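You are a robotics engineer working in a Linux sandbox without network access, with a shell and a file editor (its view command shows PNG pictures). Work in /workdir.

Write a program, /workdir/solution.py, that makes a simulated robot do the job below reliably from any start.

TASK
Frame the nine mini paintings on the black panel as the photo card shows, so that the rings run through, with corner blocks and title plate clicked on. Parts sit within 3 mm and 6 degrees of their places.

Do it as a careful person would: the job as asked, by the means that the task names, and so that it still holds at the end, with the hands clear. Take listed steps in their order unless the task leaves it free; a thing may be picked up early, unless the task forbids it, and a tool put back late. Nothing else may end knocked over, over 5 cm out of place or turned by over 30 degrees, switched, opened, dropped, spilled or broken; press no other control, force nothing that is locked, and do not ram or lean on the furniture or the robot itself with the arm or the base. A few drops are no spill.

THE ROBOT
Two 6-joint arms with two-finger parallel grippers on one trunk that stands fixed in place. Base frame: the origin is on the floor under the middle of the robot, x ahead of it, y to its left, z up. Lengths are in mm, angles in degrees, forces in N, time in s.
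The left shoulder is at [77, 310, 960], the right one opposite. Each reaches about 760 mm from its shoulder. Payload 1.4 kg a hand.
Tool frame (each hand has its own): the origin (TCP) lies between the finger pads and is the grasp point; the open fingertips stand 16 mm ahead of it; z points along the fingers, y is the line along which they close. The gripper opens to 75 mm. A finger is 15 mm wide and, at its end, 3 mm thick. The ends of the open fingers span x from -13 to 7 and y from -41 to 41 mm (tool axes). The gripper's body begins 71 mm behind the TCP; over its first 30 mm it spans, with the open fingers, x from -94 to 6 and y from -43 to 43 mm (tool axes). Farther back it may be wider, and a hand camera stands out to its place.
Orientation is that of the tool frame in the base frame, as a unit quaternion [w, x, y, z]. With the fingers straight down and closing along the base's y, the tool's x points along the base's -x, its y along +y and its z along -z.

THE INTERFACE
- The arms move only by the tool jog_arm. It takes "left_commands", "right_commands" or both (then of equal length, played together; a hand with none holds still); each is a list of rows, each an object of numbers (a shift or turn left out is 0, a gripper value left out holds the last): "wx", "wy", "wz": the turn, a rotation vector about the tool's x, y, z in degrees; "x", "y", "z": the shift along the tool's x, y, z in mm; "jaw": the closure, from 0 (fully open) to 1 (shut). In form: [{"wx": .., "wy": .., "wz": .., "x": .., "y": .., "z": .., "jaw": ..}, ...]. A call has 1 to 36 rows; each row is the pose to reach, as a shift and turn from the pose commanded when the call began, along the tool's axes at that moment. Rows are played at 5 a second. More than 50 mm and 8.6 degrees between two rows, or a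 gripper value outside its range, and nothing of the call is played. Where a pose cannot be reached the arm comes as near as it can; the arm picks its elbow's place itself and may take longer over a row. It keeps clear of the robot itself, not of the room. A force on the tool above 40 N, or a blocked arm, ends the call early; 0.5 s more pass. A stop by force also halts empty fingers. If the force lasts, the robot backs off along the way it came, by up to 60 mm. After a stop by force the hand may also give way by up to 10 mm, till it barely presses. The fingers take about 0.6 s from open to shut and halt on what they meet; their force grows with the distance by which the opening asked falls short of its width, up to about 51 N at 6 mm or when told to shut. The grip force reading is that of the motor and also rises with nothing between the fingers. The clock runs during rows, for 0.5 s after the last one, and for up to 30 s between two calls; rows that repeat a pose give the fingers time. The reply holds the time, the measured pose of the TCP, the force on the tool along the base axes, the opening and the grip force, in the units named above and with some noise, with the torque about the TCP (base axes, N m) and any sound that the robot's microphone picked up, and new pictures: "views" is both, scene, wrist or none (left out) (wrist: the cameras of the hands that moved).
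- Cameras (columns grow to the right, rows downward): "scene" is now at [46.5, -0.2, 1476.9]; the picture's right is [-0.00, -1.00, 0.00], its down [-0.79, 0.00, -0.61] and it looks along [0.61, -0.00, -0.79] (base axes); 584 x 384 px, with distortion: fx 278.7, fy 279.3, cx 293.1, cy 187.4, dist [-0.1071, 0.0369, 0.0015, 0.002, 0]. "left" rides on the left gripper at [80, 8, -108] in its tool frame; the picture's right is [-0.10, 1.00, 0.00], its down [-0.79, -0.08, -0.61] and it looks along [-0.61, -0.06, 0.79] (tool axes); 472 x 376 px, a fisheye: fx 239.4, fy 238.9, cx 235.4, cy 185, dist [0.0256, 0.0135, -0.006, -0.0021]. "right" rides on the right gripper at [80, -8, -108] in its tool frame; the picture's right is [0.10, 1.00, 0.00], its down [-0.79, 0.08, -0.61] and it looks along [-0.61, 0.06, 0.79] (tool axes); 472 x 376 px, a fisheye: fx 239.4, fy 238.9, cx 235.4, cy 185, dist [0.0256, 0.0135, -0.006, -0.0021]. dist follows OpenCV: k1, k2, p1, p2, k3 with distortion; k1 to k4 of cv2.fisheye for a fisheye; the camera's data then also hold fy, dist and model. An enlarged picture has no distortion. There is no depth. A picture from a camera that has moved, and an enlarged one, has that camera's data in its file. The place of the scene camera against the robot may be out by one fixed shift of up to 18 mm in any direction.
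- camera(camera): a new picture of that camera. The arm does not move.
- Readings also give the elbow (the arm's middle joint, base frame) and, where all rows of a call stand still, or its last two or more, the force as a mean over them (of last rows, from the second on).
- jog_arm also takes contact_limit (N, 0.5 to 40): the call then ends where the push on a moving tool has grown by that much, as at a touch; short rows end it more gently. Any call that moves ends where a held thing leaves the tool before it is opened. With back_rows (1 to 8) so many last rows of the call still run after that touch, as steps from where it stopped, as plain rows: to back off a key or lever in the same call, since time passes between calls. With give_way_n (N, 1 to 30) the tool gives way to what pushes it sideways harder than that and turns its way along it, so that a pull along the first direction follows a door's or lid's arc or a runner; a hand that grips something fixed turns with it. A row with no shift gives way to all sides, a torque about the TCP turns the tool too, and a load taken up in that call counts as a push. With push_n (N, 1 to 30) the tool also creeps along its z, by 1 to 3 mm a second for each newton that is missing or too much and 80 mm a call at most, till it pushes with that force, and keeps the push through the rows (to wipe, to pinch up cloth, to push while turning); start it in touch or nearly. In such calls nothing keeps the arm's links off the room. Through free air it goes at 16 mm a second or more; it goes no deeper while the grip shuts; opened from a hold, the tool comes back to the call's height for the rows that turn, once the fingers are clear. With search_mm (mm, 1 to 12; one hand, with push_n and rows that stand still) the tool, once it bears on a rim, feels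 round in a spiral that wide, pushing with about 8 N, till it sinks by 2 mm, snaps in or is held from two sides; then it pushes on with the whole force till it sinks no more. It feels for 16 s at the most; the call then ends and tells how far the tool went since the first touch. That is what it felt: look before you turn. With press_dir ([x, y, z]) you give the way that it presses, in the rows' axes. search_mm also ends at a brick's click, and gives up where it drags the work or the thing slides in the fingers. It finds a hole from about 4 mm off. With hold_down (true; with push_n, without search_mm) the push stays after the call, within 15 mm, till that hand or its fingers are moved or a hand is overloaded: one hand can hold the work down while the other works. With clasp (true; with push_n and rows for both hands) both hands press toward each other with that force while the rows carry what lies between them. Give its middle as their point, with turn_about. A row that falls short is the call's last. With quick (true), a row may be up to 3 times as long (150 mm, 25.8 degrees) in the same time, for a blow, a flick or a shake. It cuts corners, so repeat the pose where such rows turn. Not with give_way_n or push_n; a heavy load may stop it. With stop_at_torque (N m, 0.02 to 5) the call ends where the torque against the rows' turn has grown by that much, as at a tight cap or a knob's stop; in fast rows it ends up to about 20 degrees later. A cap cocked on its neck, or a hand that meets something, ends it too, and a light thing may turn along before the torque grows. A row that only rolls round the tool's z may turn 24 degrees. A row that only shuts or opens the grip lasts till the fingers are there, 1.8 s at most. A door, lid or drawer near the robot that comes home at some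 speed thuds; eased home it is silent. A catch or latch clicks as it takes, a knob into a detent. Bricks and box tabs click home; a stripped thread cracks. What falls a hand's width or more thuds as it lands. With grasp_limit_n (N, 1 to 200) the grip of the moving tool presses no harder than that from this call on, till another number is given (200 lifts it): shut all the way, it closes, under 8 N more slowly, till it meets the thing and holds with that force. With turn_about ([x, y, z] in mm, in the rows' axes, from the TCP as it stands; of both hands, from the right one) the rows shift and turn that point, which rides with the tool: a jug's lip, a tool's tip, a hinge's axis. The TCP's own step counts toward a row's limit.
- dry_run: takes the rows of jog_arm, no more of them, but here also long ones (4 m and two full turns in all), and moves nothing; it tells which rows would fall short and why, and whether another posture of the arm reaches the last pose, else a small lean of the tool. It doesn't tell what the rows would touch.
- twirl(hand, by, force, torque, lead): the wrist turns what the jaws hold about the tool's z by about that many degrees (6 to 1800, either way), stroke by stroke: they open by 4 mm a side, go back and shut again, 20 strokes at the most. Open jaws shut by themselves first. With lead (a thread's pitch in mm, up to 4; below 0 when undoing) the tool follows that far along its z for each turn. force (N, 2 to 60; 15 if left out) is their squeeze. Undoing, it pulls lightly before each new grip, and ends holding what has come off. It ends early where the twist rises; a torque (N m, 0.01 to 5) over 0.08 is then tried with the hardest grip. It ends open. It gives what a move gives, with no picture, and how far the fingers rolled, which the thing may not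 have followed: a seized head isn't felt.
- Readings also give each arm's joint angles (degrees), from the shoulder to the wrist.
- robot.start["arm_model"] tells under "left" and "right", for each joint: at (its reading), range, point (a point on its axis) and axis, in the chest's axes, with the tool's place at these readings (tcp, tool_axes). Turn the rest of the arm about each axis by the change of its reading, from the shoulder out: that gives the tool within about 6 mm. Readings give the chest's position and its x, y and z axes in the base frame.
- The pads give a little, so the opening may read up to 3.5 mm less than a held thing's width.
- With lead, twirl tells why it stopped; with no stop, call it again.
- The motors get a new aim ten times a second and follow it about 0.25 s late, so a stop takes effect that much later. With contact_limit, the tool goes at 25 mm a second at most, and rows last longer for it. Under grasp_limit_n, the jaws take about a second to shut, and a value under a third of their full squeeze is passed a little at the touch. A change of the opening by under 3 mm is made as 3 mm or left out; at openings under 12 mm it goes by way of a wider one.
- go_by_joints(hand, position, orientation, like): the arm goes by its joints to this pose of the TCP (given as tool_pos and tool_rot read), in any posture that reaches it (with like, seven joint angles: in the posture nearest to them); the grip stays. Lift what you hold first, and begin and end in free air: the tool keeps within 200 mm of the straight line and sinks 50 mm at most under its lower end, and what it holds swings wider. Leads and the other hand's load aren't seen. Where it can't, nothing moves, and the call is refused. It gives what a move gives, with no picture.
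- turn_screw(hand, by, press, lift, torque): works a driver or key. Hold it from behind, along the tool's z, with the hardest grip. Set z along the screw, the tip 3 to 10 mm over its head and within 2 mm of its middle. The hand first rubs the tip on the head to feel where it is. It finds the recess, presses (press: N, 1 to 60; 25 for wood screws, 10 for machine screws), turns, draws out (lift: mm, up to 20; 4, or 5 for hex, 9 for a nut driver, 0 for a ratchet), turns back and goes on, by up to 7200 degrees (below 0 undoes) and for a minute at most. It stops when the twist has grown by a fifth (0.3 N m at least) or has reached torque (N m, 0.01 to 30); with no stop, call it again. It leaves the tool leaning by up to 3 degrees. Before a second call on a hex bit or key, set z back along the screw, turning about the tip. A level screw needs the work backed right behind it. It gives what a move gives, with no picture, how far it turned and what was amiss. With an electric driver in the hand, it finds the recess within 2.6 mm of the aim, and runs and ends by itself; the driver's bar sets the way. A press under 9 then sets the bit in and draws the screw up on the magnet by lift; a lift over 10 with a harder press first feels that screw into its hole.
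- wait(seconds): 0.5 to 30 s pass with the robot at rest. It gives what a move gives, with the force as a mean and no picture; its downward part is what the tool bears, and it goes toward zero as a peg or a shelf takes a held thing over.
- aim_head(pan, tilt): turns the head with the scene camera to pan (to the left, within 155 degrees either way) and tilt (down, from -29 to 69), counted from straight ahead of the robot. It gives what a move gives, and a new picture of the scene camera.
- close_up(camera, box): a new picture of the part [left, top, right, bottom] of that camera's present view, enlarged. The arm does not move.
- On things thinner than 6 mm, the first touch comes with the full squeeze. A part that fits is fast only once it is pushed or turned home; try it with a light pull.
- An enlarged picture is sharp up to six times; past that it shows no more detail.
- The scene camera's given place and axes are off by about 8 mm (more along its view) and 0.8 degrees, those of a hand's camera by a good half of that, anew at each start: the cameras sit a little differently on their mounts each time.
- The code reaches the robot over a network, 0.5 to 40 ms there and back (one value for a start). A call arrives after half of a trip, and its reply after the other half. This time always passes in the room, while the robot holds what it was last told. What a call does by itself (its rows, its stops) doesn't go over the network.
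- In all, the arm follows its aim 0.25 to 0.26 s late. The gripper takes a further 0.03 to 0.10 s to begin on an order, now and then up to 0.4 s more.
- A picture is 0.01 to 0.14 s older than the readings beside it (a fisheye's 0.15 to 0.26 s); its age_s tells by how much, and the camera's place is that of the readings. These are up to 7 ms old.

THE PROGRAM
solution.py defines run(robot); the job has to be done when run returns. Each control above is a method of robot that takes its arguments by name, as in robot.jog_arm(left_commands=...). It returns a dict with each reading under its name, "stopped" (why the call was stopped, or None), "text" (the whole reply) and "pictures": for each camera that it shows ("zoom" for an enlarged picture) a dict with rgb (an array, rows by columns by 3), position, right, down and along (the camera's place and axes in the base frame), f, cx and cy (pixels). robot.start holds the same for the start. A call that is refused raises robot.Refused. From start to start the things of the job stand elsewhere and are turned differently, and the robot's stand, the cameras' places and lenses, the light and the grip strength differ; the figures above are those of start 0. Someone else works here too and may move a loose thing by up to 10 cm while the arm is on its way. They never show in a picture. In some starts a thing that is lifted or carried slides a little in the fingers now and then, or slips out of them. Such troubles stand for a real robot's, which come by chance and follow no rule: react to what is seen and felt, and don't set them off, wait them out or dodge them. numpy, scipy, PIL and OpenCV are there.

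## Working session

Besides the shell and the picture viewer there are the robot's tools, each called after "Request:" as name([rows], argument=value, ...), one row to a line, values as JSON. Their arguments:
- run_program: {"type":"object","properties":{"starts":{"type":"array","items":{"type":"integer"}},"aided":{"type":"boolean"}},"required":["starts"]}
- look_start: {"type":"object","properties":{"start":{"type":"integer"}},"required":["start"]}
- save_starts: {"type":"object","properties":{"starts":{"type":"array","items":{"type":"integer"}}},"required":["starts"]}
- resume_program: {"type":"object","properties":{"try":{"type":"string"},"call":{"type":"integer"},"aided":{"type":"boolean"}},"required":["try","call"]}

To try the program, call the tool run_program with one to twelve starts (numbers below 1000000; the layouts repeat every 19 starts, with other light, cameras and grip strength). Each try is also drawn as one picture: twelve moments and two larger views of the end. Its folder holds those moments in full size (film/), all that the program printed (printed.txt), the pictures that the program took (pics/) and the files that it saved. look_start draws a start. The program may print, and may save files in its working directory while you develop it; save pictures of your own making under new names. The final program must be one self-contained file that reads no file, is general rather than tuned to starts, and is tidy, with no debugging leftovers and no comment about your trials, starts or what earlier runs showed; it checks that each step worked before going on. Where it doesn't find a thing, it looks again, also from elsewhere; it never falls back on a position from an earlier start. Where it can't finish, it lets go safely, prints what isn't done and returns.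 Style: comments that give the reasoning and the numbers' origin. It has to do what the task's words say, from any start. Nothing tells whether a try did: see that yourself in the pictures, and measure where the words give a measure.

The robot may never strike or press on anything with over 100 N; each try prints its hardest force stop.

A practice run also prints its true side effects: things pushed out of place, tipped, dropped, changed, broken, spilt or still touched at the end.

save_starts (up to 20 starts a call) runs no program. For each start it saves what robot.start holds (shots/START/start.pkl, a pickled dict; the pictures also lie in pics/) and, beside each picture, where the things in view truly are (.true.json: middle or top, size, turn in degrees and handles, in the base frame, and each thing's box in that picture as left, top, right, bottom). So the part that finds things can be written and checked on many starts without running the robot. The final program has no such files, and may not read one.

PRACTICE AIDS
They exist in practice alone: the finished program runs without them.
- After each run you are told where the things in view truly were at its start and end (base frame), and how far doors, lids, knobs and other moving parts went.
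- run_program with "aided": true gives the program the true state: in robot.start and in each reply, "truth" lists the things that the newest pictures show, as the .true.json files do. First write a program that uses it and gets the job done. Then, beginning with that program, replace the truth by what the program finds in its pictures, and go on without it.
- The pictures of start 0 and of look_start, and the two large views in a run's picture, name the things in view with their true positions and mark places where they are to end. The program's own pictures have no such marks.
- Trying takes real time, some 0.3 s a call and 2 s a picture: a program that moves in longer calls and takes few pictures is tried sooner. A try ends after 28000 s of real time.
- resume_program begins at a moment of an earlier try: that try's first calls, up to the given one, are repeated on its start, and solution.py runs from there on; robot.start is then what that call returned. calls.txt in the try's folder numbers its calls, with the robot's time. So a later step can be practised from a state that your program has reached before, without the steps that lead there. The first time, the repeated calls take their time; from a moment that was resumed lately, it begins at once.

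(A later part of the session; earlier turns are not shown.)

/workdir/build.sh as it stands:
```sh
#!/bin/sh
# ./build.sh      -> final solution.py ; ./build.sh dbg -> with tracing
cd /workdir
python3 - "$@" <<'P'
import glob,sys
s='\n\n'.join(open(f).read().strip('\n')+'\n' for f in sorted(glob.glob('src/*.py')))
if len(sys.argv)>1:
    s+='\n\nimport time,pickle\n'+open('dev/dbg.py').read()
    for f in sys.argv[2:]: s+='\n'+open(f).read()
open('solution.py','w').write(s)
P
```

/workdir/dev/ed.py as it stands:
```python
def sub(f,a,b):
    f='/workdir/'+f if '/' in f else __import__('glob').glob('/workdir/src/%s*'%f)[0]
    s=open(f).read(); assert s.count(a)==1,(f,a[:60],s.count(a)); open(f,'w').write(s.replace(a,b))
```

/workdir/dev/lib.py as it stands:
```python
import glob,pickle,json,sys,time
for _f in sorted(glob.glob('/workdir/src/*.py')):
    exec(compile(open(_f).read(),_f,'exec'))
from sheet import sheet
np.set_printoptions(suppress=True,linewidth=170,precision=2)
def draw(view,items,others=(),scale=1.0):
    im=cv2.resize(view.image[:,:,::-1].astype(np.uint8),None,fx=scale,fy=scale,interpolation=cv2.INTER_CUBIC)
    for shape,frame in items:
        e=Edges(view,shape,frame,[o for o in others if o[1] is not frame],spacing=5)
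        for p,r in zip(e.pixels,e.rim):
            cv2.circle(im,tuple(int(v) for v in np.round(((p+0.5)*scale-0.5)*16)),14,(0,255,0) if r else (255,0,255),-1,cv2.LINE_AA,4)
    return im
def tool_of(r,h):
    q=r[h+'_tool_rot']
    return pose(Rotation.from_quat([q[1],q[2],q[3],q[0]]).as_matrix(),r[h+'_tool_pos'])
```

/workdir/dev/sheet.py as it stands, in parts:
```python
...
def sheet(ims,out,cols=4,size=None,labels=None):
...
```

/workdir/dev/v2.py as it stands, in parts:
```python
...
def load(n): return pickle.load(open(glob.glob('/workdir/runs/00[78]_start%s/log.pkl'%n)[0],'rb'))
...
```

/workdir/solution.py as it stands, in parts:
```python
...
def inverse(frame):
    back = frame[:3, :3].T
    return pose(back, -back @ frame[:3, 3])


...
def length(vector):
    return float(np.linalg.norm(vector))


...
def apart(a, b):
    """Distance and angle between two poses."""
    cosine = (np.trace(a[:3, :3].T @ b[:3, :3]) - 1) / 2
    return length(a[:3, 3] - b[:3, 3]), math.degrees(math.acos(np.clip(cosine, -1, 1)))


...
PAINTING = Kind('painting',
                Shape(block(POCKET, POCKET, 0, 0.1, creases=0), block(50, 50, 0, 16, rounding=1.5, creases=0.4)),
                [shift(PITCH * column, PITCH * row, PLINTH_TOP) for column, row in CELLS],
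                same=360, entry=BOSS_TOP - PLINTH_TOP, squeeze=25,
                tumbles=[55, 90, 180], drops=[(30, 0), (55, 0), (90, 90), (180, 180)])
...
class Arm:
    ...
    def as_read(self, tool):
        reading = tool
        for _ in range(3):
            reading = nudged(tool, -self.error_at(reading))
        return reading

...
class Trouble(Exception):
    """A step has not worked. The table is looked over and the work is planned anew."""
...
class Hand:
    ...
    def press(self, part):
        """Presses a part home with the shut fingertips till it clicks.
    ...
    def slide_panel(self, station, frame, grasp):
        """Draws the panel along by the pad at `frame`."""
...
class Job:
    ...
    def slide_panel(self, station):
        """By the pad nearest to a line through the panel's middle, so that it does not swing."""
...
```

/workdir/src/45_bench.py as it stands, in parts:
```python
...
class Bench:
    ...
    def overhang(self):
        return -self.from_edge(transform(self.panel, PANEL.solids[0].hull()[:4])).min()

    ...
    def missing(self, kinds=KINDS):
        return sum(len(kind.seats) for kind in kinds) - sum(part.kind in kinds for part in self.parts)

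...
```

```bash
cd /workdir && cat src/30_arm.py
```

```text
# ----------------------------------------------------------------------------
# One arm: its kinematics, where it truly is, and its moves.
# ----------------------------------------------------------------------------

# Link lengths, from robot.start['arm_model'].
SHOULDER_OFFSET, UPPER_ARM, FOREARM, ELBOW_ZERO = 20.0, 264.0, 252.2, 13.8
WRIST_LINK, WRIST_TO_TCP = 74.0, np.array([44.6, 0.0, 166.0])


class Posture:
    """The joint angles that give a tool pose (or many), and how far they are from their limits."""

    def __init__(self, base, tool):
        self.base, self.tool = base, tool
        self.wrist = tool[..., :3, 3] - tool[..., :3, :3] @ WRIST_TO_TCP
        x, y, z = np.moveaxis(self.wrist - base, -1, 0)
        azimuth = np.arctan2(y, x)
        cos, sin = np.cos(azimuth)[..., None], np.sin(azimuth)[..., None]
        # The tool's three axes: their parts outward in the arm's plane, beside it and upward.
        out = cos * tool[..., 0, :3] + sin * tool[..., 1, :3]
        side, up = cos * tool[..., 1, :3] - sin * tool[..., 0, :3], tool[..., 2, :3]
        pitch = np.arctan2(out[..., 2], up[..., 2]) % (2 * np.pi)
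        hinge = np.cos(pitch)[..., None] * out - np.sin(pitch)[..., None] * up
        self.radius = np.hypot(x, y) - SHOULDER_OFFSET - WRIST_LINK * np.sin(pitch)
        self.height = z - WRIST_LINK * np.cos(pitch)
        self.stretch = stretch = np.hypot(self.radius, self.height)
        bend = np.arccos(np.clip((stretch ** 2 - UPPER_ARM ** 2 - FOREARM ** 2) / (2 * UPPER_ARM * FOREARM), -1, 1))
        self.lift = (np.arctan2(self.radius, self.height)
                     - np.arctan2(FOREARM * np.sin(bend), UPPER_ARM + FOREARM * np.cos(bend)))
        self.azimuth, self.bend, self.pitch, self.yaw, self.roll = np.degrees(
            [azimuth, bend, pitch, np.arcsin(np.clip(side[..., 2], -1, 1)), np.arctan2(-hinge[..., 1], hinge[..., 0])])
        flex = self.pitch - np.degrees(self.lift) - self.bend - ELBOW_ZERO
        # By dry runs, the trunk is met when the camera or the carriage come back to x = 175,
        # or when the arm swings across it by 70 degrees.
        rear = np.minimum(tool[..., 0, :] @ (90, 0, -122, 1), tool[..., 0, :] @ (-90, 0, -85, 1) - 10)
        # The elbow meets it where it leans back and 60 mm inward.
        inward = UPPER_ARM * np.maximum(-np.sin(self.lift), 0) * np.sin(azimuth) * np.sign(base[1])
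        # One number for the room left: degrees at a joint, or 2 mm of reach.
        self.room = np.min([(UPPER_ARM + FOREARM - stretch) / 2, (self.radius - 110) / 2, (rear - 170) / 2,
                            (60 - inward) / 2, 88 - abs(flex), 88 - abs(self.yaw), 118 - abs(self.roll),
                            86 - abs(self.azimuth - math.copysign(14, base[1]))], axis=0)

    def knuckle(self):
        """Where the forearm ends."""
        return self.base + rotation((0, 0, self.azimuth)) @ (SHOULDER_OFFSET + self.radius, 0, self.height)

    def error_map(self):
        """How the tool's true pose (shift, turn) depends on the arm's error terms.

        The terms are: six joint zeros; sag of the shoulder, elbow and two wrist
        joints in proportion to their levers; the base's place; a local rest.
        """
        out, side, _ = rotation((0, 0, self.azimuth)).T
        pitch = math.radians(self.pitch)
        shoulder = self.base + SHOULDER_OFFSET * out
        elbow = shoulder + UPPER_ARM * (math.sin(self.lift) * out + math.cos(self.lift) * Z_AXIS)
        axes = np.array([Z_AXIS, side, side, side, math.cos(pitch) * out - math.sin(pitch) * Z_AXIS, self.tool[:3, 2]])
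        pivots = np.array([self.base, shoulder, elbow, self.knuckle(), self.wrist, self.wrist])
        joints = np.vstack([np.radians(np.cross(axes, self.tool[:3, 3] - pivots)).T, axes.T])
        levers = [self.radius / 400 - 1, (pivots[3] - elbow) @ out / 250 - 1,
                  math.sin(pitch), math.sin(math.radians(self.yaw))]
        return np.hstack([joints, joints[:, 1:5] * levers, np.eye(6)[:, :3], np.eye(6)])


def tool_between(base, first, last, share):
    """A tool pose on the way between two postures, with each wrist joint turning evenly."""
    def mix(a, b):
        return a + share * (b - a)
    knuckle = mix(first.knuckle(), last.knuckle())
    link = rotation((0, 0, heading(knuckle - base)))
    # The straight way is bent outward where it would pass close by the shoulder. Within 210 mm
    # of it the elbow leans back, so a swing is made farther out than that.
    least = min(first.radius, last.radius, 260)
    least += np.clip(210 - least, 0, 4 * abs(first.azimuth - last.azimuth) * min(share, 1 - share))
    knuckle += link[:, 0] * max(0, least + SHOULDER_OFFSET - (knuckle - base) @ link[:, 0])
    link = link @ rotation((0, mix(first.pitch, last.pitch), 0))
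    axes = link @ rotation((-mix(first.yaw, last.yaw), 0, 0)) @ rotation((0, 0, mix(first.roll, last.roll)))
    position = knuckle + WRIST_LINK * link[:, 2] + axes @ WRIST_TO_TCP
    position[2] = max(position[2], mix(first.tool[2, 3], last.tool[2, 3]))
    return pose(axes, position)


def nudged(frame, twist):
    return pose(rotation(twist[3:]) @ frame[:3, :3], frame[:3, 3] + twist[:3])


def twist_between(start, end):
    return np.r_[end[:3, 3] - start[:3, 3], rotation_vector(end[:3, :3] @ start[:3, :3].T)]


class Arm:
    """Poses given to an arm are true ones; it allows for its own errors."""

    # Spread of the error terms: the readings are said to be some mm and 2 to 6 degrees off.
    LOCAL_SPREAD = np.array([1.5, 1.5, 1.5, 0.4, 0.4, 0.4])
    ERROR_SPREAD = np.r_[1, 1, 1, 2.5, 2.5, 2.5, 0.6, 0.6, 1, 1, 12, 12, 8, LOCAL_SPREAD]

    def __init__(self, robot, name):
        self.robot, self.name = robot, name
        start = robot.start
        points = start['arm_model'][name]['point']
        self.base = np.array([points[0][0], points[0][1], points[1][2]]) + start['chest position']
        self.errors = np.zeros(len(self.ERROR_SPREAD))
        self.doubt = np.diag(self.ERROR_SPREAD ** 2)
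        self.trusted = self.errors.copy()   # the errors as they were last seen against the panel
        self.failures = []      # tool poses at which a step went wrong
        self.snaps = 0          # clicks heard so far
        self.take(start)
        self.command = self.reading.copy()
        picture = start['pictures'][name]
        self.mount = inverse(self.reading) @ given_pose(picture)
        self.lens = View(picture, np.eye(4))
        self.load = self.hold = None  # the part in the fingers, and its pose in the tool frame

    def take(self, reply):
        w, x, y, z = reply[self.name + '_tool_rot']
        self.reading = pose(Rotation.from_quat([x, y, z, w]).as_matrix(), reply[self.name + '_tool_pos'])
        self.opening = reply[self.name + '_grip_width']
        self.force = np.array(reply[self.name + '_wrist_force'])
        self.reply = reply
        self.listen(reply)

    def listen(self, reply):
        self.snaps += any(word in str(reply.get('heard')) for word in ('snap', 'click'))

    # Where the tool truly is.

    def error_at(self, reading):
        return Posture(self.base, reading).error_map() @ self.errors

    def tool(self):
        return nudged(self.reading, self.error_at(self.reading))

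    def as_read(self, tool):
        reading = tool
        for _ in range(3):
            reading = nudged(tool, -self.error_at(reading))
        return reading

    def spread(self):
        slopes = Posture(self.base, self.reading).error_map()
        return np.sqrt(np.diag(slopes @ self.doubt @ slopes.T))

    def learn(self, tool, covariance):
        """Kalman update of the error terms with a seen tool pose. Gives the weighted surprise."""
        slopes = Posture(self.base, self.reading).error_map()
        weights = np.linalg.inv(slopes @ self.doubt @ slopes.T + covariance)
        surprise = weights @ (twist_between(self.reading, tool) - slopes @ self.errors)
        self.errors += self.doubt @ slopes.T @ surprise
        self.doubt -= self.doubt @ slopes.T @ weights @ slopes @ self.doubt
        return surprise

    def forget(self, distance, angle):
        """Play in the joints makes the local rest fade with every move."""
        keep = np.ones(len(self.errors))
        keep[-6:] = 0.9 * math.exp(-distance / 120 - angle / 40)
        self.errors *= keep
        self.doubt *= np.outer(keep, keep)
        self.doubt[-6:, -6:] += np.diag((1 - keep[-6:] ** 2) * self.LOCAL_SPREAD ** 2)

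    def note_failure(self):
        """Other ways are preferred from now on, and the next look searches 4 mm and 0.8 degrees wider.

        What was learnt from loose parts is dropped, as they may not lie as they seemed to.
        """
        self.failures.append(self.tool())
        self.errors = self.trusted.copy()
        self.doubt += np.diag((self.ERROR_SPREAD / 3) ** 2)

    def points(self, opening=None):
        """Points on the hand and on what it holds."""
        points = gripper_points(self.opening if opening is None else opening)
        return np.vstack([points, transform(self.hold, self.load.kind.skin)]) if self.load else points

    # Moves.

    def divided(self, start, end):
        """The rows for one step. A row may go 50 mm and 8.6 degrees at the most.

        A quick move with the elbow nearly straight throws the hand up to 50 mm off its way,
        which the readings do not show. So the elbow goes the slower the straighter it is:
        by a degree a row at a bend of 18 degrees, and by three at 30.
        """
        straightness = [330 / max(Posture(self.base, command).bend, 12) for command in (start, end)]
        if max(*np.divide(apart(start, end), (48, 8.3)), np.ptp(straightness)) < 1:
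            return [end]
        middle = blend(start, end, 0.5)
        return self.divided(start, middle) + self.divided(middle, end)

    def jog(self, commands, opening=None, **options):
        """Plays commanded poses, as a rule one a row. Tells whether they ran to their end."""
        before, commands = self.reading, [self.in_reach(command) for command in commands]
        commands = [row for step in zip([self.command] + commands, commands) for row in self.divided(*step)]
        for first in range(0, len(commands), 36):  # the most rows that a call may have
            rows = []
            for command in commands[first:first + 36]:
                step = inverse(self.command) @ command
                rows.append(dict(zip(('x', 'y', 'z', 'wx', 'wy', 'wz'),
                                     map(float, [*step[:3, 3], *rotation_vector(step)]))))
                if opening is not None:
                    rows[-1]['jaw'] = float(np.clip(1 - opening / FULL_OPENING, 0, 1))
            self.take(self.robot.jog_arm(**{self.name + '_commands': rows}, **options))
            self.command = command
            if self.reply['stopped'] or 'push_n' in options:
                self.command = self.reading.copy()
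                break
        self.forget(*apart(before, self.reading))
        return not (commands and self.reply['stopped'])

    @staticmethod
    def paced(way, step):
        """Poses along way(share) in rows of `step` mm or 7.5 degrees, easing in and out."""
        shares = np.linspace(0, 1, 21)
        poses = [way(share) for share in shares]
        rows = np.cumsum([0] + [max(d / step, a / 7.5, 1e-6) for d, a in map(apart, poses, poses[1:])])
        count = math.ceil(rows[-1] + (rows[-1] > 1.5))
        marks = np.clip((np.arange(1, count + 1) - 0.5) / (count - 1), 0, 1) if count > 2 \
            else np.arange(1, count + 1) / count
        return [way(np.interp(mark * rows[-1], rows, shares)) for mark in marks]

    def line(self, start, end, step):
        return [] if max(apart(start, end)) < 0.02 else self.paced(lambda share: blend(start, end, share), step)

    def in_reach(self, command):
        posture = Posture(self.base, command)
        excess = max(0.0, posture.stretch - UPPER_ARM - FOREARM + 3)
        return shift(*rotation((0, 0, posture.azimuth))[:, 0] * -excess) @ command

    def route(self, tool, points, level, retreat=0.0):
        """Commands that take the tool up till its points are above the level, across, and down.

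        With `retreat` the crossing is made that much nearer to the shoulder.
        """
        start, end = self.command, self.as_read(tool)
        level -= min(self.error_at(start)[2], self.error_at(end)[2])

        def raised(command):
            return self.in_reach(shift(z=max(0.0, level - transform(command, points)[:, 2].min())) @ command)

        def drawn_in(command):
            posture = Posture(self.base, command)
            back = np.clip(posture.radius - 300, 0, retreat)
            return shift(*rotation((0, 0, posture.azimuth))[:, 0] * -back) @ command

        first, last = (Posture(self.base, drawn_in(raised(command))) for command in (start, end))
        rows = self.line(start, raised(start), 25) + self.line(raised(start), first.tool, 35)
        rows += self.paced(lambda share: raised(tool_between(self.base, first, last, share)), 30 if self.load else 42)
        return rows + self.line(last.tool, raised(end), 35) + self.line(raised(end), end, 20)

    def settle(self):
        """Allows for the gap between where the tool was sent and where it is.

        Friction stops it about 0.6 mm off at random, and making up for all of that
        would overshoot. A gap four times as wide is no chance.
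        """
        self.command = blend(self.command, self.reading, 1 if apart(self.command, self.reading)[0] > 2.5 else 0.4)

    def move(self, tool, step=25, opening=None, **options):
        self.settle()
        return self.jog(self.line(self.command, self.as_read(tool), step), opening, **options)

    def push_down(self, force, rows):
        return self.grip(None, rows, push_n=force, press_dir=[float(-value) for value in self.command[2, :3]])

    def grip(self, opening, rows=1, **options):
        return self.jog([self.command] * rows, opening, **options)

    # Its camera.

    def screens(self, load=False, margin=1.5):
        back = inverse(self.mount)
        result = [(gripper_shape(self.opening), back, margin)]
        if load and self.load:
            result.append((self.load.shape, back @ self.hold, margin))
        return result

    def find_fingers(self):
        """The fingers' fit in the camera's picture, by which it tells where it sits: some way off its given place."""
        picture = self.close_up(np.array(list(itertools.product([0], (-42, 42), (-30, 20)))))
        fingers, view = Shape(*finger_solids(self.opening)), View(picture, self.mount)
        guesses = [guess for scale in np.arange(0.84, 1.17, 0.04)
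                   for guess in slide_guesses(fingers, np.eye(4), view, (), 5, 1, scales=[scale])]
        return max((refine(fingers, guess, view, [5, 5, 5, 0.4, 0.4, 0.4], pivot=self.mount[:3, 3], prior=np.eye(4))
                    for guess in guesses), key=lambda fit: fit.support)

    def close_up(self, points, border=12):
        """An enlarged picture that holds these points of the tool frame, as far as the camera sees them."""
        # A picture is a quarter of a second old, and the soft arm needs as long again to come to rest.
        self.take(self.robot.wait(seconds=0.5))
        pixels = self.lens.project(transform(inverse(self.mount), points))
        box = box_around(pixels, border, self.lens, least=80)
        reply = self.robot.close_up(camera=self.name, box=box)
        self.listen(reply)
        return reply['pictures']['zoom']

    def view(self, picture, load=False):
        return View(picture, self.tool() @ self.mount, self.screens(load))


def box_around(pixels, border, view, least):
    size = np.array([view.width, view.height])
    low, high = np.clip(pixels.min(axis=0) - border, 0, size), np.clip(pixels.max(axis=0) + border, 0, size)
    half = np.maximum(high - low, least) / 2
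    middle = np.clip((low + high) / 2, half, size - half)
    return [int(value) for value in (*(middle - half), *(middle + half))]
```

```bash
cd /workdir/dev && grep -n "def overhang" -A8 ../src/45_bench.py && python3 - <<'E'
from ed import sub
sub('60','''    def slide_panel(self, station, frame, grasp):
        """Draws the panel along by the pad at `frame`."""
        arm, bench = self.arm, self.bench
''','''    def slide_panel(self, station, frame, grasp, again):
        """Draws the panel along by the pad at `frame`.

        Where its feet may have dropped off the table's edge, it is lifted at first. If an
        earlier slide has fallen short, half the overhang is enough to suspect that.
        """
        arm, bench = self.arm, self.bench
''')
sub('60','''        start, end = arm.reading, arm.as_read(station @ inverse(hold))
        try:
''','''        start, end = arm.reading, arm.as_read(station @ inverse(hold))
        caught = bench.overhang() > (bench.OVERHANG / 2 if again else bench.OVERHANG + 1)
        try:
''')
sub('60','''                if bench.overhang() > bench.OVERHANG + 1 and apart(start, arm.reading)[0] < 35:
                    missing[2] += 10  # its feet may have to be lifted back onto the table
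                else:
                    missing[2] = np.clip(arm.force[2] / 4, -3, 3)
''','''                lifting = caught and apart(start, arm.reading)[0] < 35
                missing[2] = missing[2] + 10 if lifting else np.clip(arm.force[2] / 4, -3, 3)
''')
sub('60','''                if apart(arm.command, arm.reading)[0] > 90:
                    raise Trouble('the panel does not slide')
''','''                if apart(arm.command, arm.reading)[0] > 90 or length(arm.force[:2]) > 27:
                    raise Trouble('the panel does not slide')
''')
sub('60','''            # degrees. So the command is moved on by what is missing, and up or down so as not to press.
''','''            # degrees. So the command is moved on by what is missing, and up or down so as not to press.
            # Twice that trail or three times that force mean that it is held up.
''')
sub('70','''slide_panel(station, PAINTING.seats[pad], grasp)''','''slide_panel(station, PAINTING.seats[pad], grasp, again=self.slides > 1)''')
E
cd /workdir && ./build.sh && awk 'length>120' solution.py; python3 -m pyflakes solution.py 2>&1 | head; timeout 500 python3 dev/replay2.py 025_start54 2>&1 | tail -5; tail -5 solution.py
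```

```text
332:    def overhang(self):
333-        return -self.from_edge(transform(self.panel, PANEL.solids[0].hull()[:4])).min()
334-
335-    def work_place(self):
336-        """Where the panel is to be drawn to for the work; None if it is there.
337-
338-        The hands reach all seats upright once the middle pad is 410 mm ahead of the
339-        robot. For that its rim may jut over the table's edge.
340-        """
python3.13: No module named pyflakes
025_start54 diverged 129 257
        print('Not done: ' + '; '.join(self.undone()) if self.undone() else 'Done: all parts are in place.')


def run(robot):
    Job(robot).run()
```

Request:
run_program(starts=[131,126,136,120])

```text
start 131: the program ran to its end; ended at 1166 s after 909 calls; force stops 0; side effects: none; picture: runs/056_start131/film.png
truly, at the start (base frame, mm): backing panel middle [568.0, 140.0, 754.0], turned -90.0 degrees; mini painting middle [331.0, 439.0, 755.0], turned 147.0 degrees; mini painting middle [689.0, 546.0, 748.0], turned -5.0 degrees; mini painting middle [345.0, 592.0, 754.0], turned 83.0 degrees; mini painting middle [446.0, 618.0, 748.0], turned -20.0 degrees; mini painting middle [599.0, 322.0, 757.0], turned -110.0 degrees; mini painting middle [585.0, 624.0, 748.0], turned -9.0 degrees; mini painting middle [449.0, 334.0, 757.0], turned 47.0 degrees; mini painting middle [752.0, 339.0, 748.0], turned -38.0 degrees; mini painting middle [512.0, 447.0, 757.0], turned 93.0 degrees; frame rail middle [419.0, -27.0, 762.0], turned 171.0 degrees; frame rail middle [522.0, -88.0, 762.0], turned -3.0 degrees; frame rail middle [520.0, -138.0, 762.0], turned -3.0 degrees; frame rail middle [518.0, -188.0, 762.0], turned -3.0 degrees; corner block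 middle [396.0, -346.0, 757.0], turned 73.0 degrees; corner block middle [679.0, -33.0, 755.0], turned 174.0 degrees
truly, at the end (base frame, mm): backing panel middle [550.0, 137.0, 754.0], turned -90.0 degrees; mini painting middle [629.0, 201.0, 768.0], turned -90.0 degrees; mini painting middle [629.0, 137.0, 768.0], turned -90.0 degrees; mini painting middle [629.0, 73.0, 768.0], turned -90.0 degrees; mini painting middle [565.0, 201.0, 768.0], turned -90.0 degrees; mini painting middle [565.0, 137.0, 768.0], turned -90.0 degrees; mini painting middle [565.0, 73.0, 768.0], turned -90.0 degrees; mini painting middle [501.0, 200.0, 768.0], turned -90.0 degrees; mini painting middle [502.0, 136.0, 768.0], turned -90.0 degrees; mini painting middle [501.0, 73.0, 768.0], turned -90.0 degrees; frame rail middle [455.0, 137.0, 765.0], turned 90.0 degrees; frame rail middle [566.0, 248.0, 765.0], turned 0.0 degrees; frame rail middle [566.0, 26.0, 765.0], turned 0.0 degrees; frame rail middle [677.0, 137.0, 765.0], turned -90.0 degrees; corner block middle [455.0, 26.0, 770.0], turned 0.0 degrees; corner block middle [677.0, 26.0, 770.0], turned 1.0 degrees
Looking again: the rail is not where it was
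Done: all parts are in place.

start 126: the program ran to its end; ended at 1414 s after 1051 calls; force stops 0; side effects: none; picture: runs/056_start126/film.png
truly, at the start (base frame, mm): backing panel middle [508.0, 44.0, 754.0], turned -84.0 degrees; mini painting middle [548.0, 535.0, 748.0], turned 82.0 degrees; mini painting middle [464.0, 246.0, 757.0], turned 13.0 degrees; mini painting middle [658.0, 441.0, 754.0], turned 31.0 degrees; mini painting middle [762.0, 281.0, 748.0], turned 155.0 degrees; mini painting middle [372.0, 495.0, 754.0], turned 30.0 degrees; mini painting middle [488.0, 420.0, 757.0], turned 101.0 degrees; mini painting middle [584.0, 306.0, 757.0], turned 120.0 degrees; mini painting middle [333.0, 344.0, 757.0], turned 119.0 degrees; mini painting middle [499.0, 335.0, 757.0], turned -115.0 degrees; frame rail middle [533.0, -160.0, 762.0], turned 0.0 degrees; frame rail middle [533.0, -210.0, 762.0], turned 0.0 degrees; frame rail middle [533.0, -260.0, 762.0], turned 0.0 degrees; frame rail middle [533.0, -310.0, 762.0], turned 0.0 degrees; corner block middle [318.0, -357.0, 757.0], turned -79.0 degrees; corner block middle [454.0, -472.0, 757.0], turned -57.0 degrees
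truly, at the end (base frame, mm): backing panel middle [491.0, 44.0, 754.0], turned -84.0 degrees; mini painting middle [563.0, 116.0, 768.0], turned -84.0 degrees; mini painting middle [570.0, 52.0, 768.0], turned -84.0 degrees; mini painting middle [576.0, -12.0, 768.0], turned -84.0 degrees; mini painting middle [500.0, 109.0, 768.0], turned -84.0 degrees; mini painting middle [506.0, 45.0, 768.0], turned -84.0 degrees; mini painting middle [512.0, -18.0, 768.0], turned -84.0 degrees; mini painting middle [436.0, 103.0, 768.0], turned -84.0 degrees; mini painting middle [443.0, 39.0, 768.0], turned -84.0 degrees; mini painting middle [449.0, -24.0, 768.0], turned -84.0 degrees; frame rail middle [495.0, 156.0, 765.0], turned 6.0 degrees; frame rail middle [517.0, -65.0, 765.0], turned 6.0 degrees; frame rail middle [396.0, 34.0, 765.0], turned 96.0 degrees; frame rail middle [617.0, 57.0, 765.0], turned -84.0 degrees; corner block middle [628.0, -54.0, 770.0], turned 6.0 degrees; corner block middle [407.0, -76.0, 770.0], turned 96.0 degrees
Looking again: stopped in row 22 (right hand): the held thing left the tool; the commanded pose is now the measured one
Looking again: stopped in row 11 (left hand): the held thing left the tool; the commanded pose is now the measured one
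Done: all parts are in place.

start 136: the program ran to its end; ended at 981 s after 797 calls; force stops 0; side effects: none; picture: runs/056_start136/film.png
truly, at the start (base frame, mm): backing panel middle [506.0, -80.0, 754.0], turned -90.0 degrees; mini painting middle [504.0, 136.0, 757.0], turned 15.0 degrees; mini painting middle [344.0, 395.0, 753.0], turned -161.0 degrees; mini painting middle [496.0, 338.0, 757.0], turned -76.0 degrees; mini painting middle [592.0, 111.0, 757.0], turned -37.0 degrees; mini painting middle [359.0, 293.0, 757.0], turned 9.0 degrees; mini painting middle [623.0, 339.0, 754.0], turned 138.0 degrees; mini painting middle [304.0, -64.0, 748.0], turned 140.0 degrees; mini painting middle [380.0, 168.0, 757.0], turned -94.0 degrees; mini painting middle [456.0, 226.0, 757.0], turned 86.0 degrees; frame rail middle [474.0, -256.0, 762.0], turned -2.0 degrees; frame rail middle [532.0, -456.0, 762.0], turned 7.0 degrees; frame rail middle [470.0, -355.0, 762.0], turned -2.0 degrees; frame rail middle [468.0, -405.0, 762.0], turned -2.0 degrees; corner block middle [326.0, -543.0, 757.0], turned -70.0 degrees; corner block middle [508.0, -553.0, 757.0], turned -11.0 degrees
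truly, at the end (base frame, mm): backing panel middle [490.0, -79.0, 754.0], turned -90.0 degrees; mini painting middle [570.0, -15.0, 768.0], turned -90.0 degrees; mini painting middle [569.0, -79.0, 768.0], turned -90.0 degrees; mini painting middle [569.0, -144.0, 768.0], turned -90.0 degrees; mini painting middle [506.0, -15.0, 768.0], turned -90.0 degrees; mini painting middle [505.0, -79.0, 768.0], turned -90.0 degrees; mini painting middle [505.0, -143.0, 768.0], turned -90.0 degrees; mini painting middle [442.0, -14.0, 768.0], turned -90.0 degrees; mini painting middle [442.0, -79.0, 768.0], turned -90.0 degrees; mini painting middle [441.0, -143.0, 768.0], turned -90.0 degrees; frame rail middle [617.0, -80.0, 765.0], turned 90.0 degrees; frame rail middle [506.0, 32.0, 765.0], turned 0.0 degrees; frame rail middle [395.0, -78.0, 765.0], turned 90.0 degrees; frame rail middle [505.0, -190.0, 765.0], turned 0.0 degrees; corner block middle [396.0, 33.0, 770.0], turned -1.0 degrees; corner block middle [616.0, -190.0, 770.0], turned 179.0 degrees
Done: all parts are in place.

start 120: the program ran to its end; ended at 1551 s after 1131 calls; force stops 0; side effects: none; picture: runs/056_start120/film.png
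truly, at the start (base frame, mm): backing panel middle [518.0, -110.0, 754.0], turned -90.0 degrees; mini painting middle [505.0, 85.0, 757.0], turned -100.0 degrees; mini painting middle [586.0, 378.0, 748.0], turned -3.0 degrees; mini painting middle [594.0, 123.0, 753.0], turned -133.0 degrees; mini painting middle [606.0, 285.0, 754.0], turned 141.0 degrees; mini painting middle [422.0, 354.0, 755.0], turned 150.0 degrees; mini painting middle [397.0, 124.0, 757.0], turned 122.0 degrees; mini painting middle [314.0, -5.0, 748.0], turned 33.0 degrees; mini painting middle [280.0, 374.0, 753.0], turned 171.0 degrees; mini painting middle [395.0, 234.0, 757.0], turned 145.0 degrees; frame rail middle [294.0, -192.0, 758.0], turned 87.0 degrees; frame rail middle [463.0, -352.0, 762.0], turned -2.0 degrees; frame rail middle [461.0, -402.0, 762.0], turned -2.0 degrees; frame rail middle [459.0, -452.0, 762.0], turned -2.0 degrees; corner block middle [277.0, -405.0, 766.0], turned 73.0 degrees; corner block middle [492.0, -649.0, 757.0], turned 10.0 degrees
truly, at the end (base frame, mm): backing panel middle [499.0, -107.0, 754.0], turned -90.0 degrees; mini painting middle [579.0, -44.0, 768.0], turned -90.0 degrees; mini painting middle [578.0, -109.0, 768.0], turned -90.0 degrees; mini painting middle [578.0, -173.0, 768.0], turned -90.0 degrees; mini painting middle [515.0, -44.0, 768.0], turned -90.0 degrees; mini painting middle [514.0, -108.0, 768.0], turned -90.0 degrees; mini painting middle [514.0, -172.0, 768.0], turned -90.0 degrees; mini painting middle [451.0, -43.0, 768.0], turned -91.0 degrees; mini painting middle [450.0, -107.0, 768.0], turned -90.0 degrees; mini painting middle [450.0, -171.0, 768.0], turned -90.0 degrees; frame rail middle [516.0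, 3.0, 765.0], turned -1.0 degrees; frame rail middle [404.0, -107.0, 765.0], turned 90.0 degrees; frame rail middle [514.0, -219.0, 765.0], turned 0.0 degrees; frame rail middle [625.0, -109.0, 765.0], turned 90.0 degrees; corner block middle [403.0, -218.0, 770.0], turned 180.0 degrees; corner block middle [625.0, -220.0, 770.0], turned -90.0 degrees
Looking again: the corner block is held too deep to get onto its peg
Looking again: stopped in row 24 (left hand): the held thing left the tool; the commanded pose is now the measured one
Looking again: stopped in row 14 (left hand): the held thing left the tool; the commanded pose is now the measured one
Looking again: the corner block is not seen in the fingers
Looking again: something lies where the corner block was to go
Looking again: something lies where the corner block was to go
Looking again: something lies where the corner block was to go
Looking again: something lies where the corner block was to go
Looking again: something lies where the corner block was to go
Looking again: stopped in row 20 (right hand): the held thing left the tool; the commanded pose is now the measured one
Looking again: the fingers came down on something
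Looking again: the hand does not get to its place
Done: all parts are in place.
```

```bash
cd /workdir && cp solution.py dev/solution_056.py; cd dev && cat fin.py | head -30; python3 fin.py 056; ls ../runs/056_start120 | head
```

```text
"""fin.py RUNPREFIX: last head survey of each run, cropped to card + panel"""
from lib import *
import os
def pic(run,name):
    p=json.load(open('../runs/%s/pics/%s.json'%(run,name))); p['rgb']=cv2.imread('../runs/%s/pics/%s.png'%(run,name))[:,:,::-1]; return p
def names(run): return sorted((os.path.basename(f)[:-5] for f in glob.glob('../runs/%s/pics/*.json'%run) if 'true' not in f),key=lambda s:int(s.split('_')[0]))
def surveys(run):
    N=names(run); out=[]; cur=[]
    for n in N:
        p=json.load(open('../runs/%s/pics/%s.json'%(run,n)))
        if 'zoom' in n and p['position'][2]>1400 and 700<p['f']<900:
            cur.append(n)
            if len(cur)==6: out.append(cur); cur=[]
        else: cur=[]
    return out
if __name__=='__main__':
    ims=[];lab=[]
    for d in sorted(sum([glob.glob('../runs/%s*'%a) for a in sys.argv[1:]],[])):
        run=os.path.basename(d); S=surveys(run)
        if not S: continue
        S=[s for s in S if abs(pic(run,s[0])['along'][1])<0.1]
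        p=stitched([pic(run,n) for n in S[-1]]); v=View(p,given_pose(p))
        sv=Survey(v,table_grid(750,8)[25:85,45:170]); g=cv2.blur(np.float32(sv.evidence[PAINTING]),(150,120)); g[:int(g.shape[0]*.45)]=0; g[:,:450]=0; g[:,1200:]=0
        y,x=np.unravel_index(g.argmax(),g.shape); x=int(np.clip(x,200,g.shape[1]-200))
        im=p['rgb'][:,:,::-1]; ims.append(np.ascontiguousarray(im[0:min(im.shape[0],600),x-190:x+190])); lab.append(run[4:]+' '+open(d+'/printed.txt').read().strip().split('\n')[-1][:14])
    sheet(ims,'../view/fin.jpg',4,None,lab)
calls.txt
film
film.png
pics
printed.txt
solution.py
```

View /workdir/view/fin.jpg

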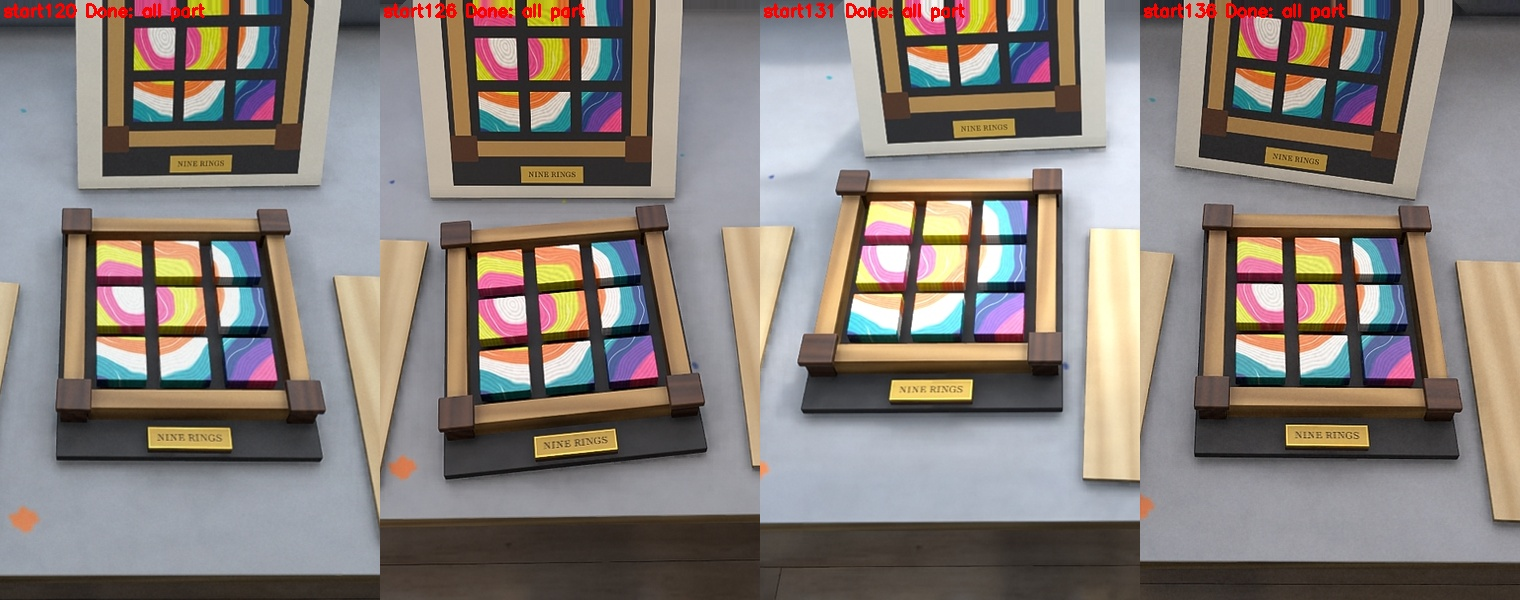

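View /workdir/runs/056_start120/film.png

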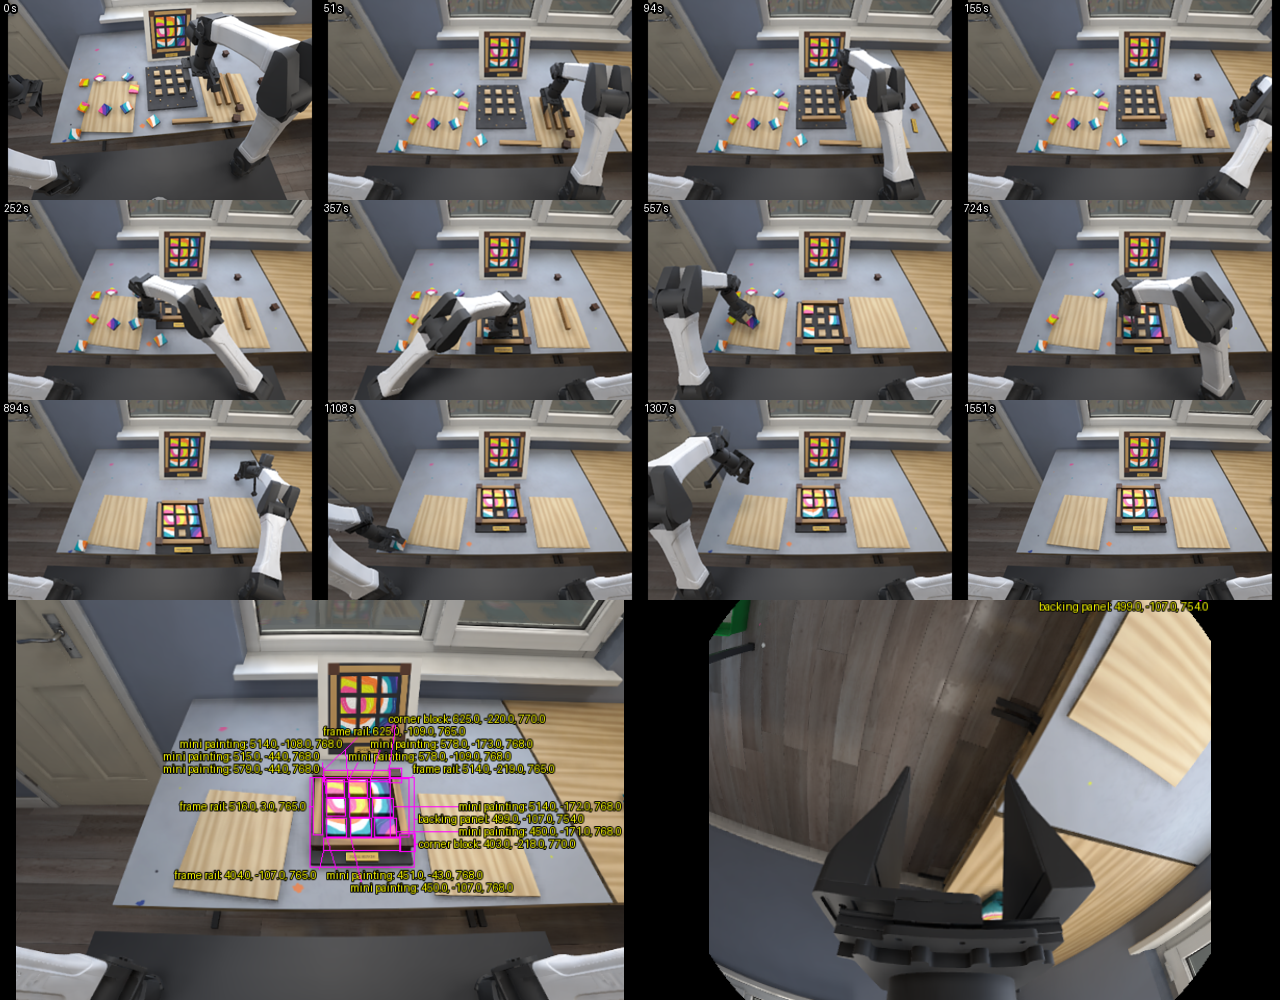

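```bash
cd /workdir && cat dev/replay2.py; head -5 runs/056_start120/calls.txt; grep -c . runs/056_start120/calls.txt; awk 'NR>=200 && NR<=400' runs/056_start120/calls.txt | cut -c1-170 | grep -v "close_up\|wait" | head -120
```

```text
"""replay2.py RUN: plays a run's replies to the present solution.py until the calls differ; catches crashes early"""
import sys,os,pickle,json,glob,cv2,numpy as np,tempfile
run=sys.argv[1]; D='/workdir/runs/'+run
L=pickle.load(open(D+'/log.pkl','rb'))['log']
N=sorted((os.path.basename(f)[:-5] for f in glob.glob(D+'/pics/*.json') if 'true' not in f),key=lambda s:int(s.split('_')[0]))
def pic(n):
    p=json.load(open(D+'/pics/%s.json'%n)); p['rgb']=np.ascontiguousarray(cv2.imread(D+'/pics/%s.png'%n)[:,:,::-1]); return p
n=int(run.split('start')[1])
class Stop(BaseException): pass
class Fake:
    class Refused(Exception): pass
    def __init__(s):
        s.start=pickle.load(open('/workdir/shots/%d/start.pkl'%n,'rb')); s.i=0; s.p=3
    def __getattr__(s,name):
        def f(**k):
            if s.i>=len(L) or L[s.i]['name']!=name: print(run,'diverged',s.i,len(L)); raise Stop
            r=dict(L[s.i]['reply']); s.i+=1
            if name in('aim_head','camera','close_up'):
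                r['pictures']={'zoom' if name=='close_up' else 'scene':pic(N[s.p])}; s.p+=1
            return r
        return f
os.makedirs('/tmp/rp_'+run,exist_ok=True); os.chdir('/tmp/rp_'+run)
G={}; exec(open('/workdir/solution.py').read(),G); R=Fake()
try: G['run'](R)
except Stop: pass
1 2.8 s jog_arm
2 5.9 s jog_arm
3 7.0 s aim_head
4 7.0 s close_up
5 7.0 s close_up
1131
200 242.7 s jog_arm
203 244.7 s jog_arm
206 246.8 s jog_arm
209 248.9 s jog_arm
212 251.4 s jog_arm
215 254.1 s jog_arm
216 255.4 s jog_arm
219 258.4 s jog_arm
222 260.8 s jog_arm
223 263.3 s jog_arm
224 265.0 s jog_arm
225 271.5 s jog_arm
226 276.1 s jog_arm
229 278.1 s jog_arm
232 280.6 s jog_arm
233 283.1 s jog_arm
234 284.0 s jog_arm
237 289.1 s jog_arm
240 291.7 s jog_arm
241 293.0 s jog_arm
242 294.3 s jog_arm
243 298.3 s jog_arm
244 302.6 s jog_arm
247 304.6 s jog_arm
250 307.4 s jog_arm
251 309.1 s jog_arm
252 310.0 s jog_arm
253 311.5 s jog_arm
254 313.4 s jog_arm
255 315.1 s jog_arm
256 316.7 s jog_arm
257 317.8 s jog_arm
258 318.7 s jog_arm
259 319.4 s jog_arm
260 320.3 s jog_arm
261 321.4 s jog_arm
262 322.1 s jog_arm
263 323.4 s jog_arm
264 324.7 s jog_arm
265 326.1 s jog_arm
266 330.0 s jog_arm
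273 335.8 s jog_arm
276 338.0 s jog_arm
279 340.5 s jog_arm
280 343.2 s jog_arm
281 344.2 s jog_arm
284 349.5 s jog_arm
287 352.0 s jog_arm
290 353.8 s jog_arm
293 356.3 s jog_arm
296 358.6 s jog_arm
297 360.0 s jog_arm
300 367.7 s jog_arm
301 370.8 s jog_arm
304 372.8 s jog_arm
307 374.5 s jog_arm
310 377.1 s jog_arm
311 379.0 s jog_arm
312 379.9 s jog_arm
315 385.6 s jog_arm
318 388.0 s jog_arm
321 390.6 s jog_arm
324 393.1 s jog_arm
325 394.4 s jog_arm
328 401.1 s jog_arm
331 403.0 s jog_arm
334 405.6 s jog_arm
335 406.3 s jog_arm
336 408.6 s jog_arm
337 409.7 s jog_arm
340 416.6 s jog_arm
343 419.4 s jog_arm
346 422.2 s jog_arm
349 424.9 s jog_arm
350 426.2 s jog_arm
353 433.9 s jog_arm
356 436.2 s jog_arm
359 438.8 s jog_arm
360 440.9 s jog_arm
361 442.0 s jog_arm
364 449.9 s jog_arm
367 452.6 s jog_arm
370 454.6 s jog_arm
371 462.5 s jog_arm
374 465.3 s jog_arm
375 466.3 s jog_arm
376 467.6 s jog_arm
377 468.9 s jog_arm
378 471.4 s jog_arm
385 476.7 s jog_arm
388 478.7 s jog_arm
391 481.3 s jog_arm
392 483.6 s jog_arm
393 484.5 s jog_arm
396 490.0 s jog_arm
399 492.9 s jog_arm
```

```bash
cd /workdir && ls runs/056_start120/pics | grep png | wc -l; ls runs/056_start120/pics | grep png | tail -5; cat runs/056_start120/pics/$(ls runs/056_start120/pics | grep json | grep -v true | tail -1); echo; grep -v "close_up\|wait\|jog_arm" runs/056_start120/calls.txt | head -40; python3 - <<'E'
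import re
L=[l.split() for l in open('/workdir/runs/056_start120/calls.txt')]
# head surveys = 6 consecutive close_ups
p=3; run=0
for l in L:
    if l[3] in('close_up','aim_head','camera'):
        p+=1
        run=run+1 if l[3]=='close_up' else 0
        if run==6: print('survey ends call',l[0],'t',l[1],'pic',p-1)
    else: run=0
E
```

```text
371
988_zoom.png
991_zoom.png
997_zoom.png
998_zoom.png
999_zoom.png
{"position": [43.9, -0.1, 1473.8], "right": [-0.0011, -1.0, 0.0], "down": [-0.8091, 0.0009, -0.5877], "along": [0.5877, -0.0007, -0.8091], "f": 795.9, "cx": -229.7, "cy": 278.7, "age_s": 0.094}
3 7.0 s aim_head
10 8.6 s camera
survey ends call 9 t 7.0 pic 9
survey ends call 272 t 330.0 pic 84
survey ends call 384 t 471.5 pic 119
survey ends call 466 t 570.3 pic 145
survey ends call 565 t 695.0 pic 176
survey ends call 780 t 1005.5 pic 232
survey ends call 827 t 1060.5 pic 249
survey ends call 854 t 1092.8 pic 257
survey ends call 896 t 1150.8 pic 271
survey ends call 912 t 1176.6 pic 279
survey ends call 929 t 1202.2 pic 287
survey ends call 946 t 1223.6 pic 295
survey ends call 962 t 1255.1 pic 303
survey ends call 1028 t 1413.4 pic 329
survey ends call 1053 t 1440.5 pic 340
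survey ends call 1076 t 1478.8 pic 351
survey ends call 1131 t 1551.5 pic 370
```

```bash
cd /workdir && cat dev/sheet.py; python3 - <<'E'
import glob,os,subprocess
N=sorted((f for f in glob.glob('/workdir/runs/056_start120/pics/*.png')),key=lambda s:int(os.path.basename(s).split('_')[0]))
import json
sel=[f for f in N if 828<=int(os.path.basename(f).split('_')[0])<=1076]
out=[]
for f in sel:
    p=json.load(open(f[:-4]+'.json'))
    if p['position'][2]<1400: out.append(f)
print(len(out),[os.path.basename(f) for f in out])
subprocess.run(['python3','dev/sheet.py','view/s.jpg','7','220']+out[:35])
E
```

```text
import cv2,numpy as np,sys
def sheet(ims,out,cols=4,size=None,labels=None):
    ims=[cv2.imread(i) if isinstance(i,str) else i for i in ims]
    if size: ims=[cv2.resize(i,None,fx=size/max(i.shape[:2]),fy=size/max(i.shape[:2]),interpolation=cv2.INTER_AREA if size<max(i.shape[:2]) else cv2.INTER_CUBIC) for i in ims]
    H=max(i.shape[0] for i in ims); W=max(i.shape[1] for i in ims)
    cols=min(cols,len(ims)); rows=-(-len(ims)//cols)
    o=np.zeros((rows*H,cols*W,3),np.uint8)
    for k,i in enumerate(ims):
        y,x=k//cols*H,k%cols*W
        o[y:y+i.shape[0],x:x+i.shape[1]]=i
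        cv2.putText(o,str(labels[k] if labels else k),(x+3,y+16),0,0.55,(0,0,255),2)
    cv2.imwrite(out,o)
if __name__=='__main__':
    sheet(sys.argv[4:],sys.argv[1],int(sys.argv[2]),int(sys.argv[3]) or None,[f.split('/')[-1][:-4] for f in sys.argv[4:]])
49 ['836_zoom.png', '839_zoom.png', '844_zoom.png', '848_zoom.png', '851_zoom.png', '854_zoom.png', '857_zoom.png', '860_zoom.png', '863_zoom.png', '867_zoom.png', '870_zoom.png', '884_zoom.png', '887_zoom.png', '911_zoom.png', '914_zoom.png', '920_zoom.png', '923_zoom.png', '931_zoom.png', '934_zoom.png', '937_zoom.png', '942_zoom.png', '954_zoom.png', '957_zoom.png', '971_zoom.png', '974_zoom.png', '988_zoom.png', '991_zoom.png', '1006_zoom.png', '1009_zoom.png', '1022_zoom.png', '1024_zoom.png', '1027_zoom.png', '1029_zoom.png', '1033_zoom.png', '1035_zoom.png', '1038_zoom.png', '1040_zoom.png', '1044_zoom.png', '1046_zoom.png', '1049_zoom.png', '1051_zoom.png', '1054_zoom.png', '1056_zoom.png', '1059_zoom.png', '1061_zoom.png', '1066_zoom.png', '1069_zoom.png', '1072_zoom.png', '1075_zoom.png']
```

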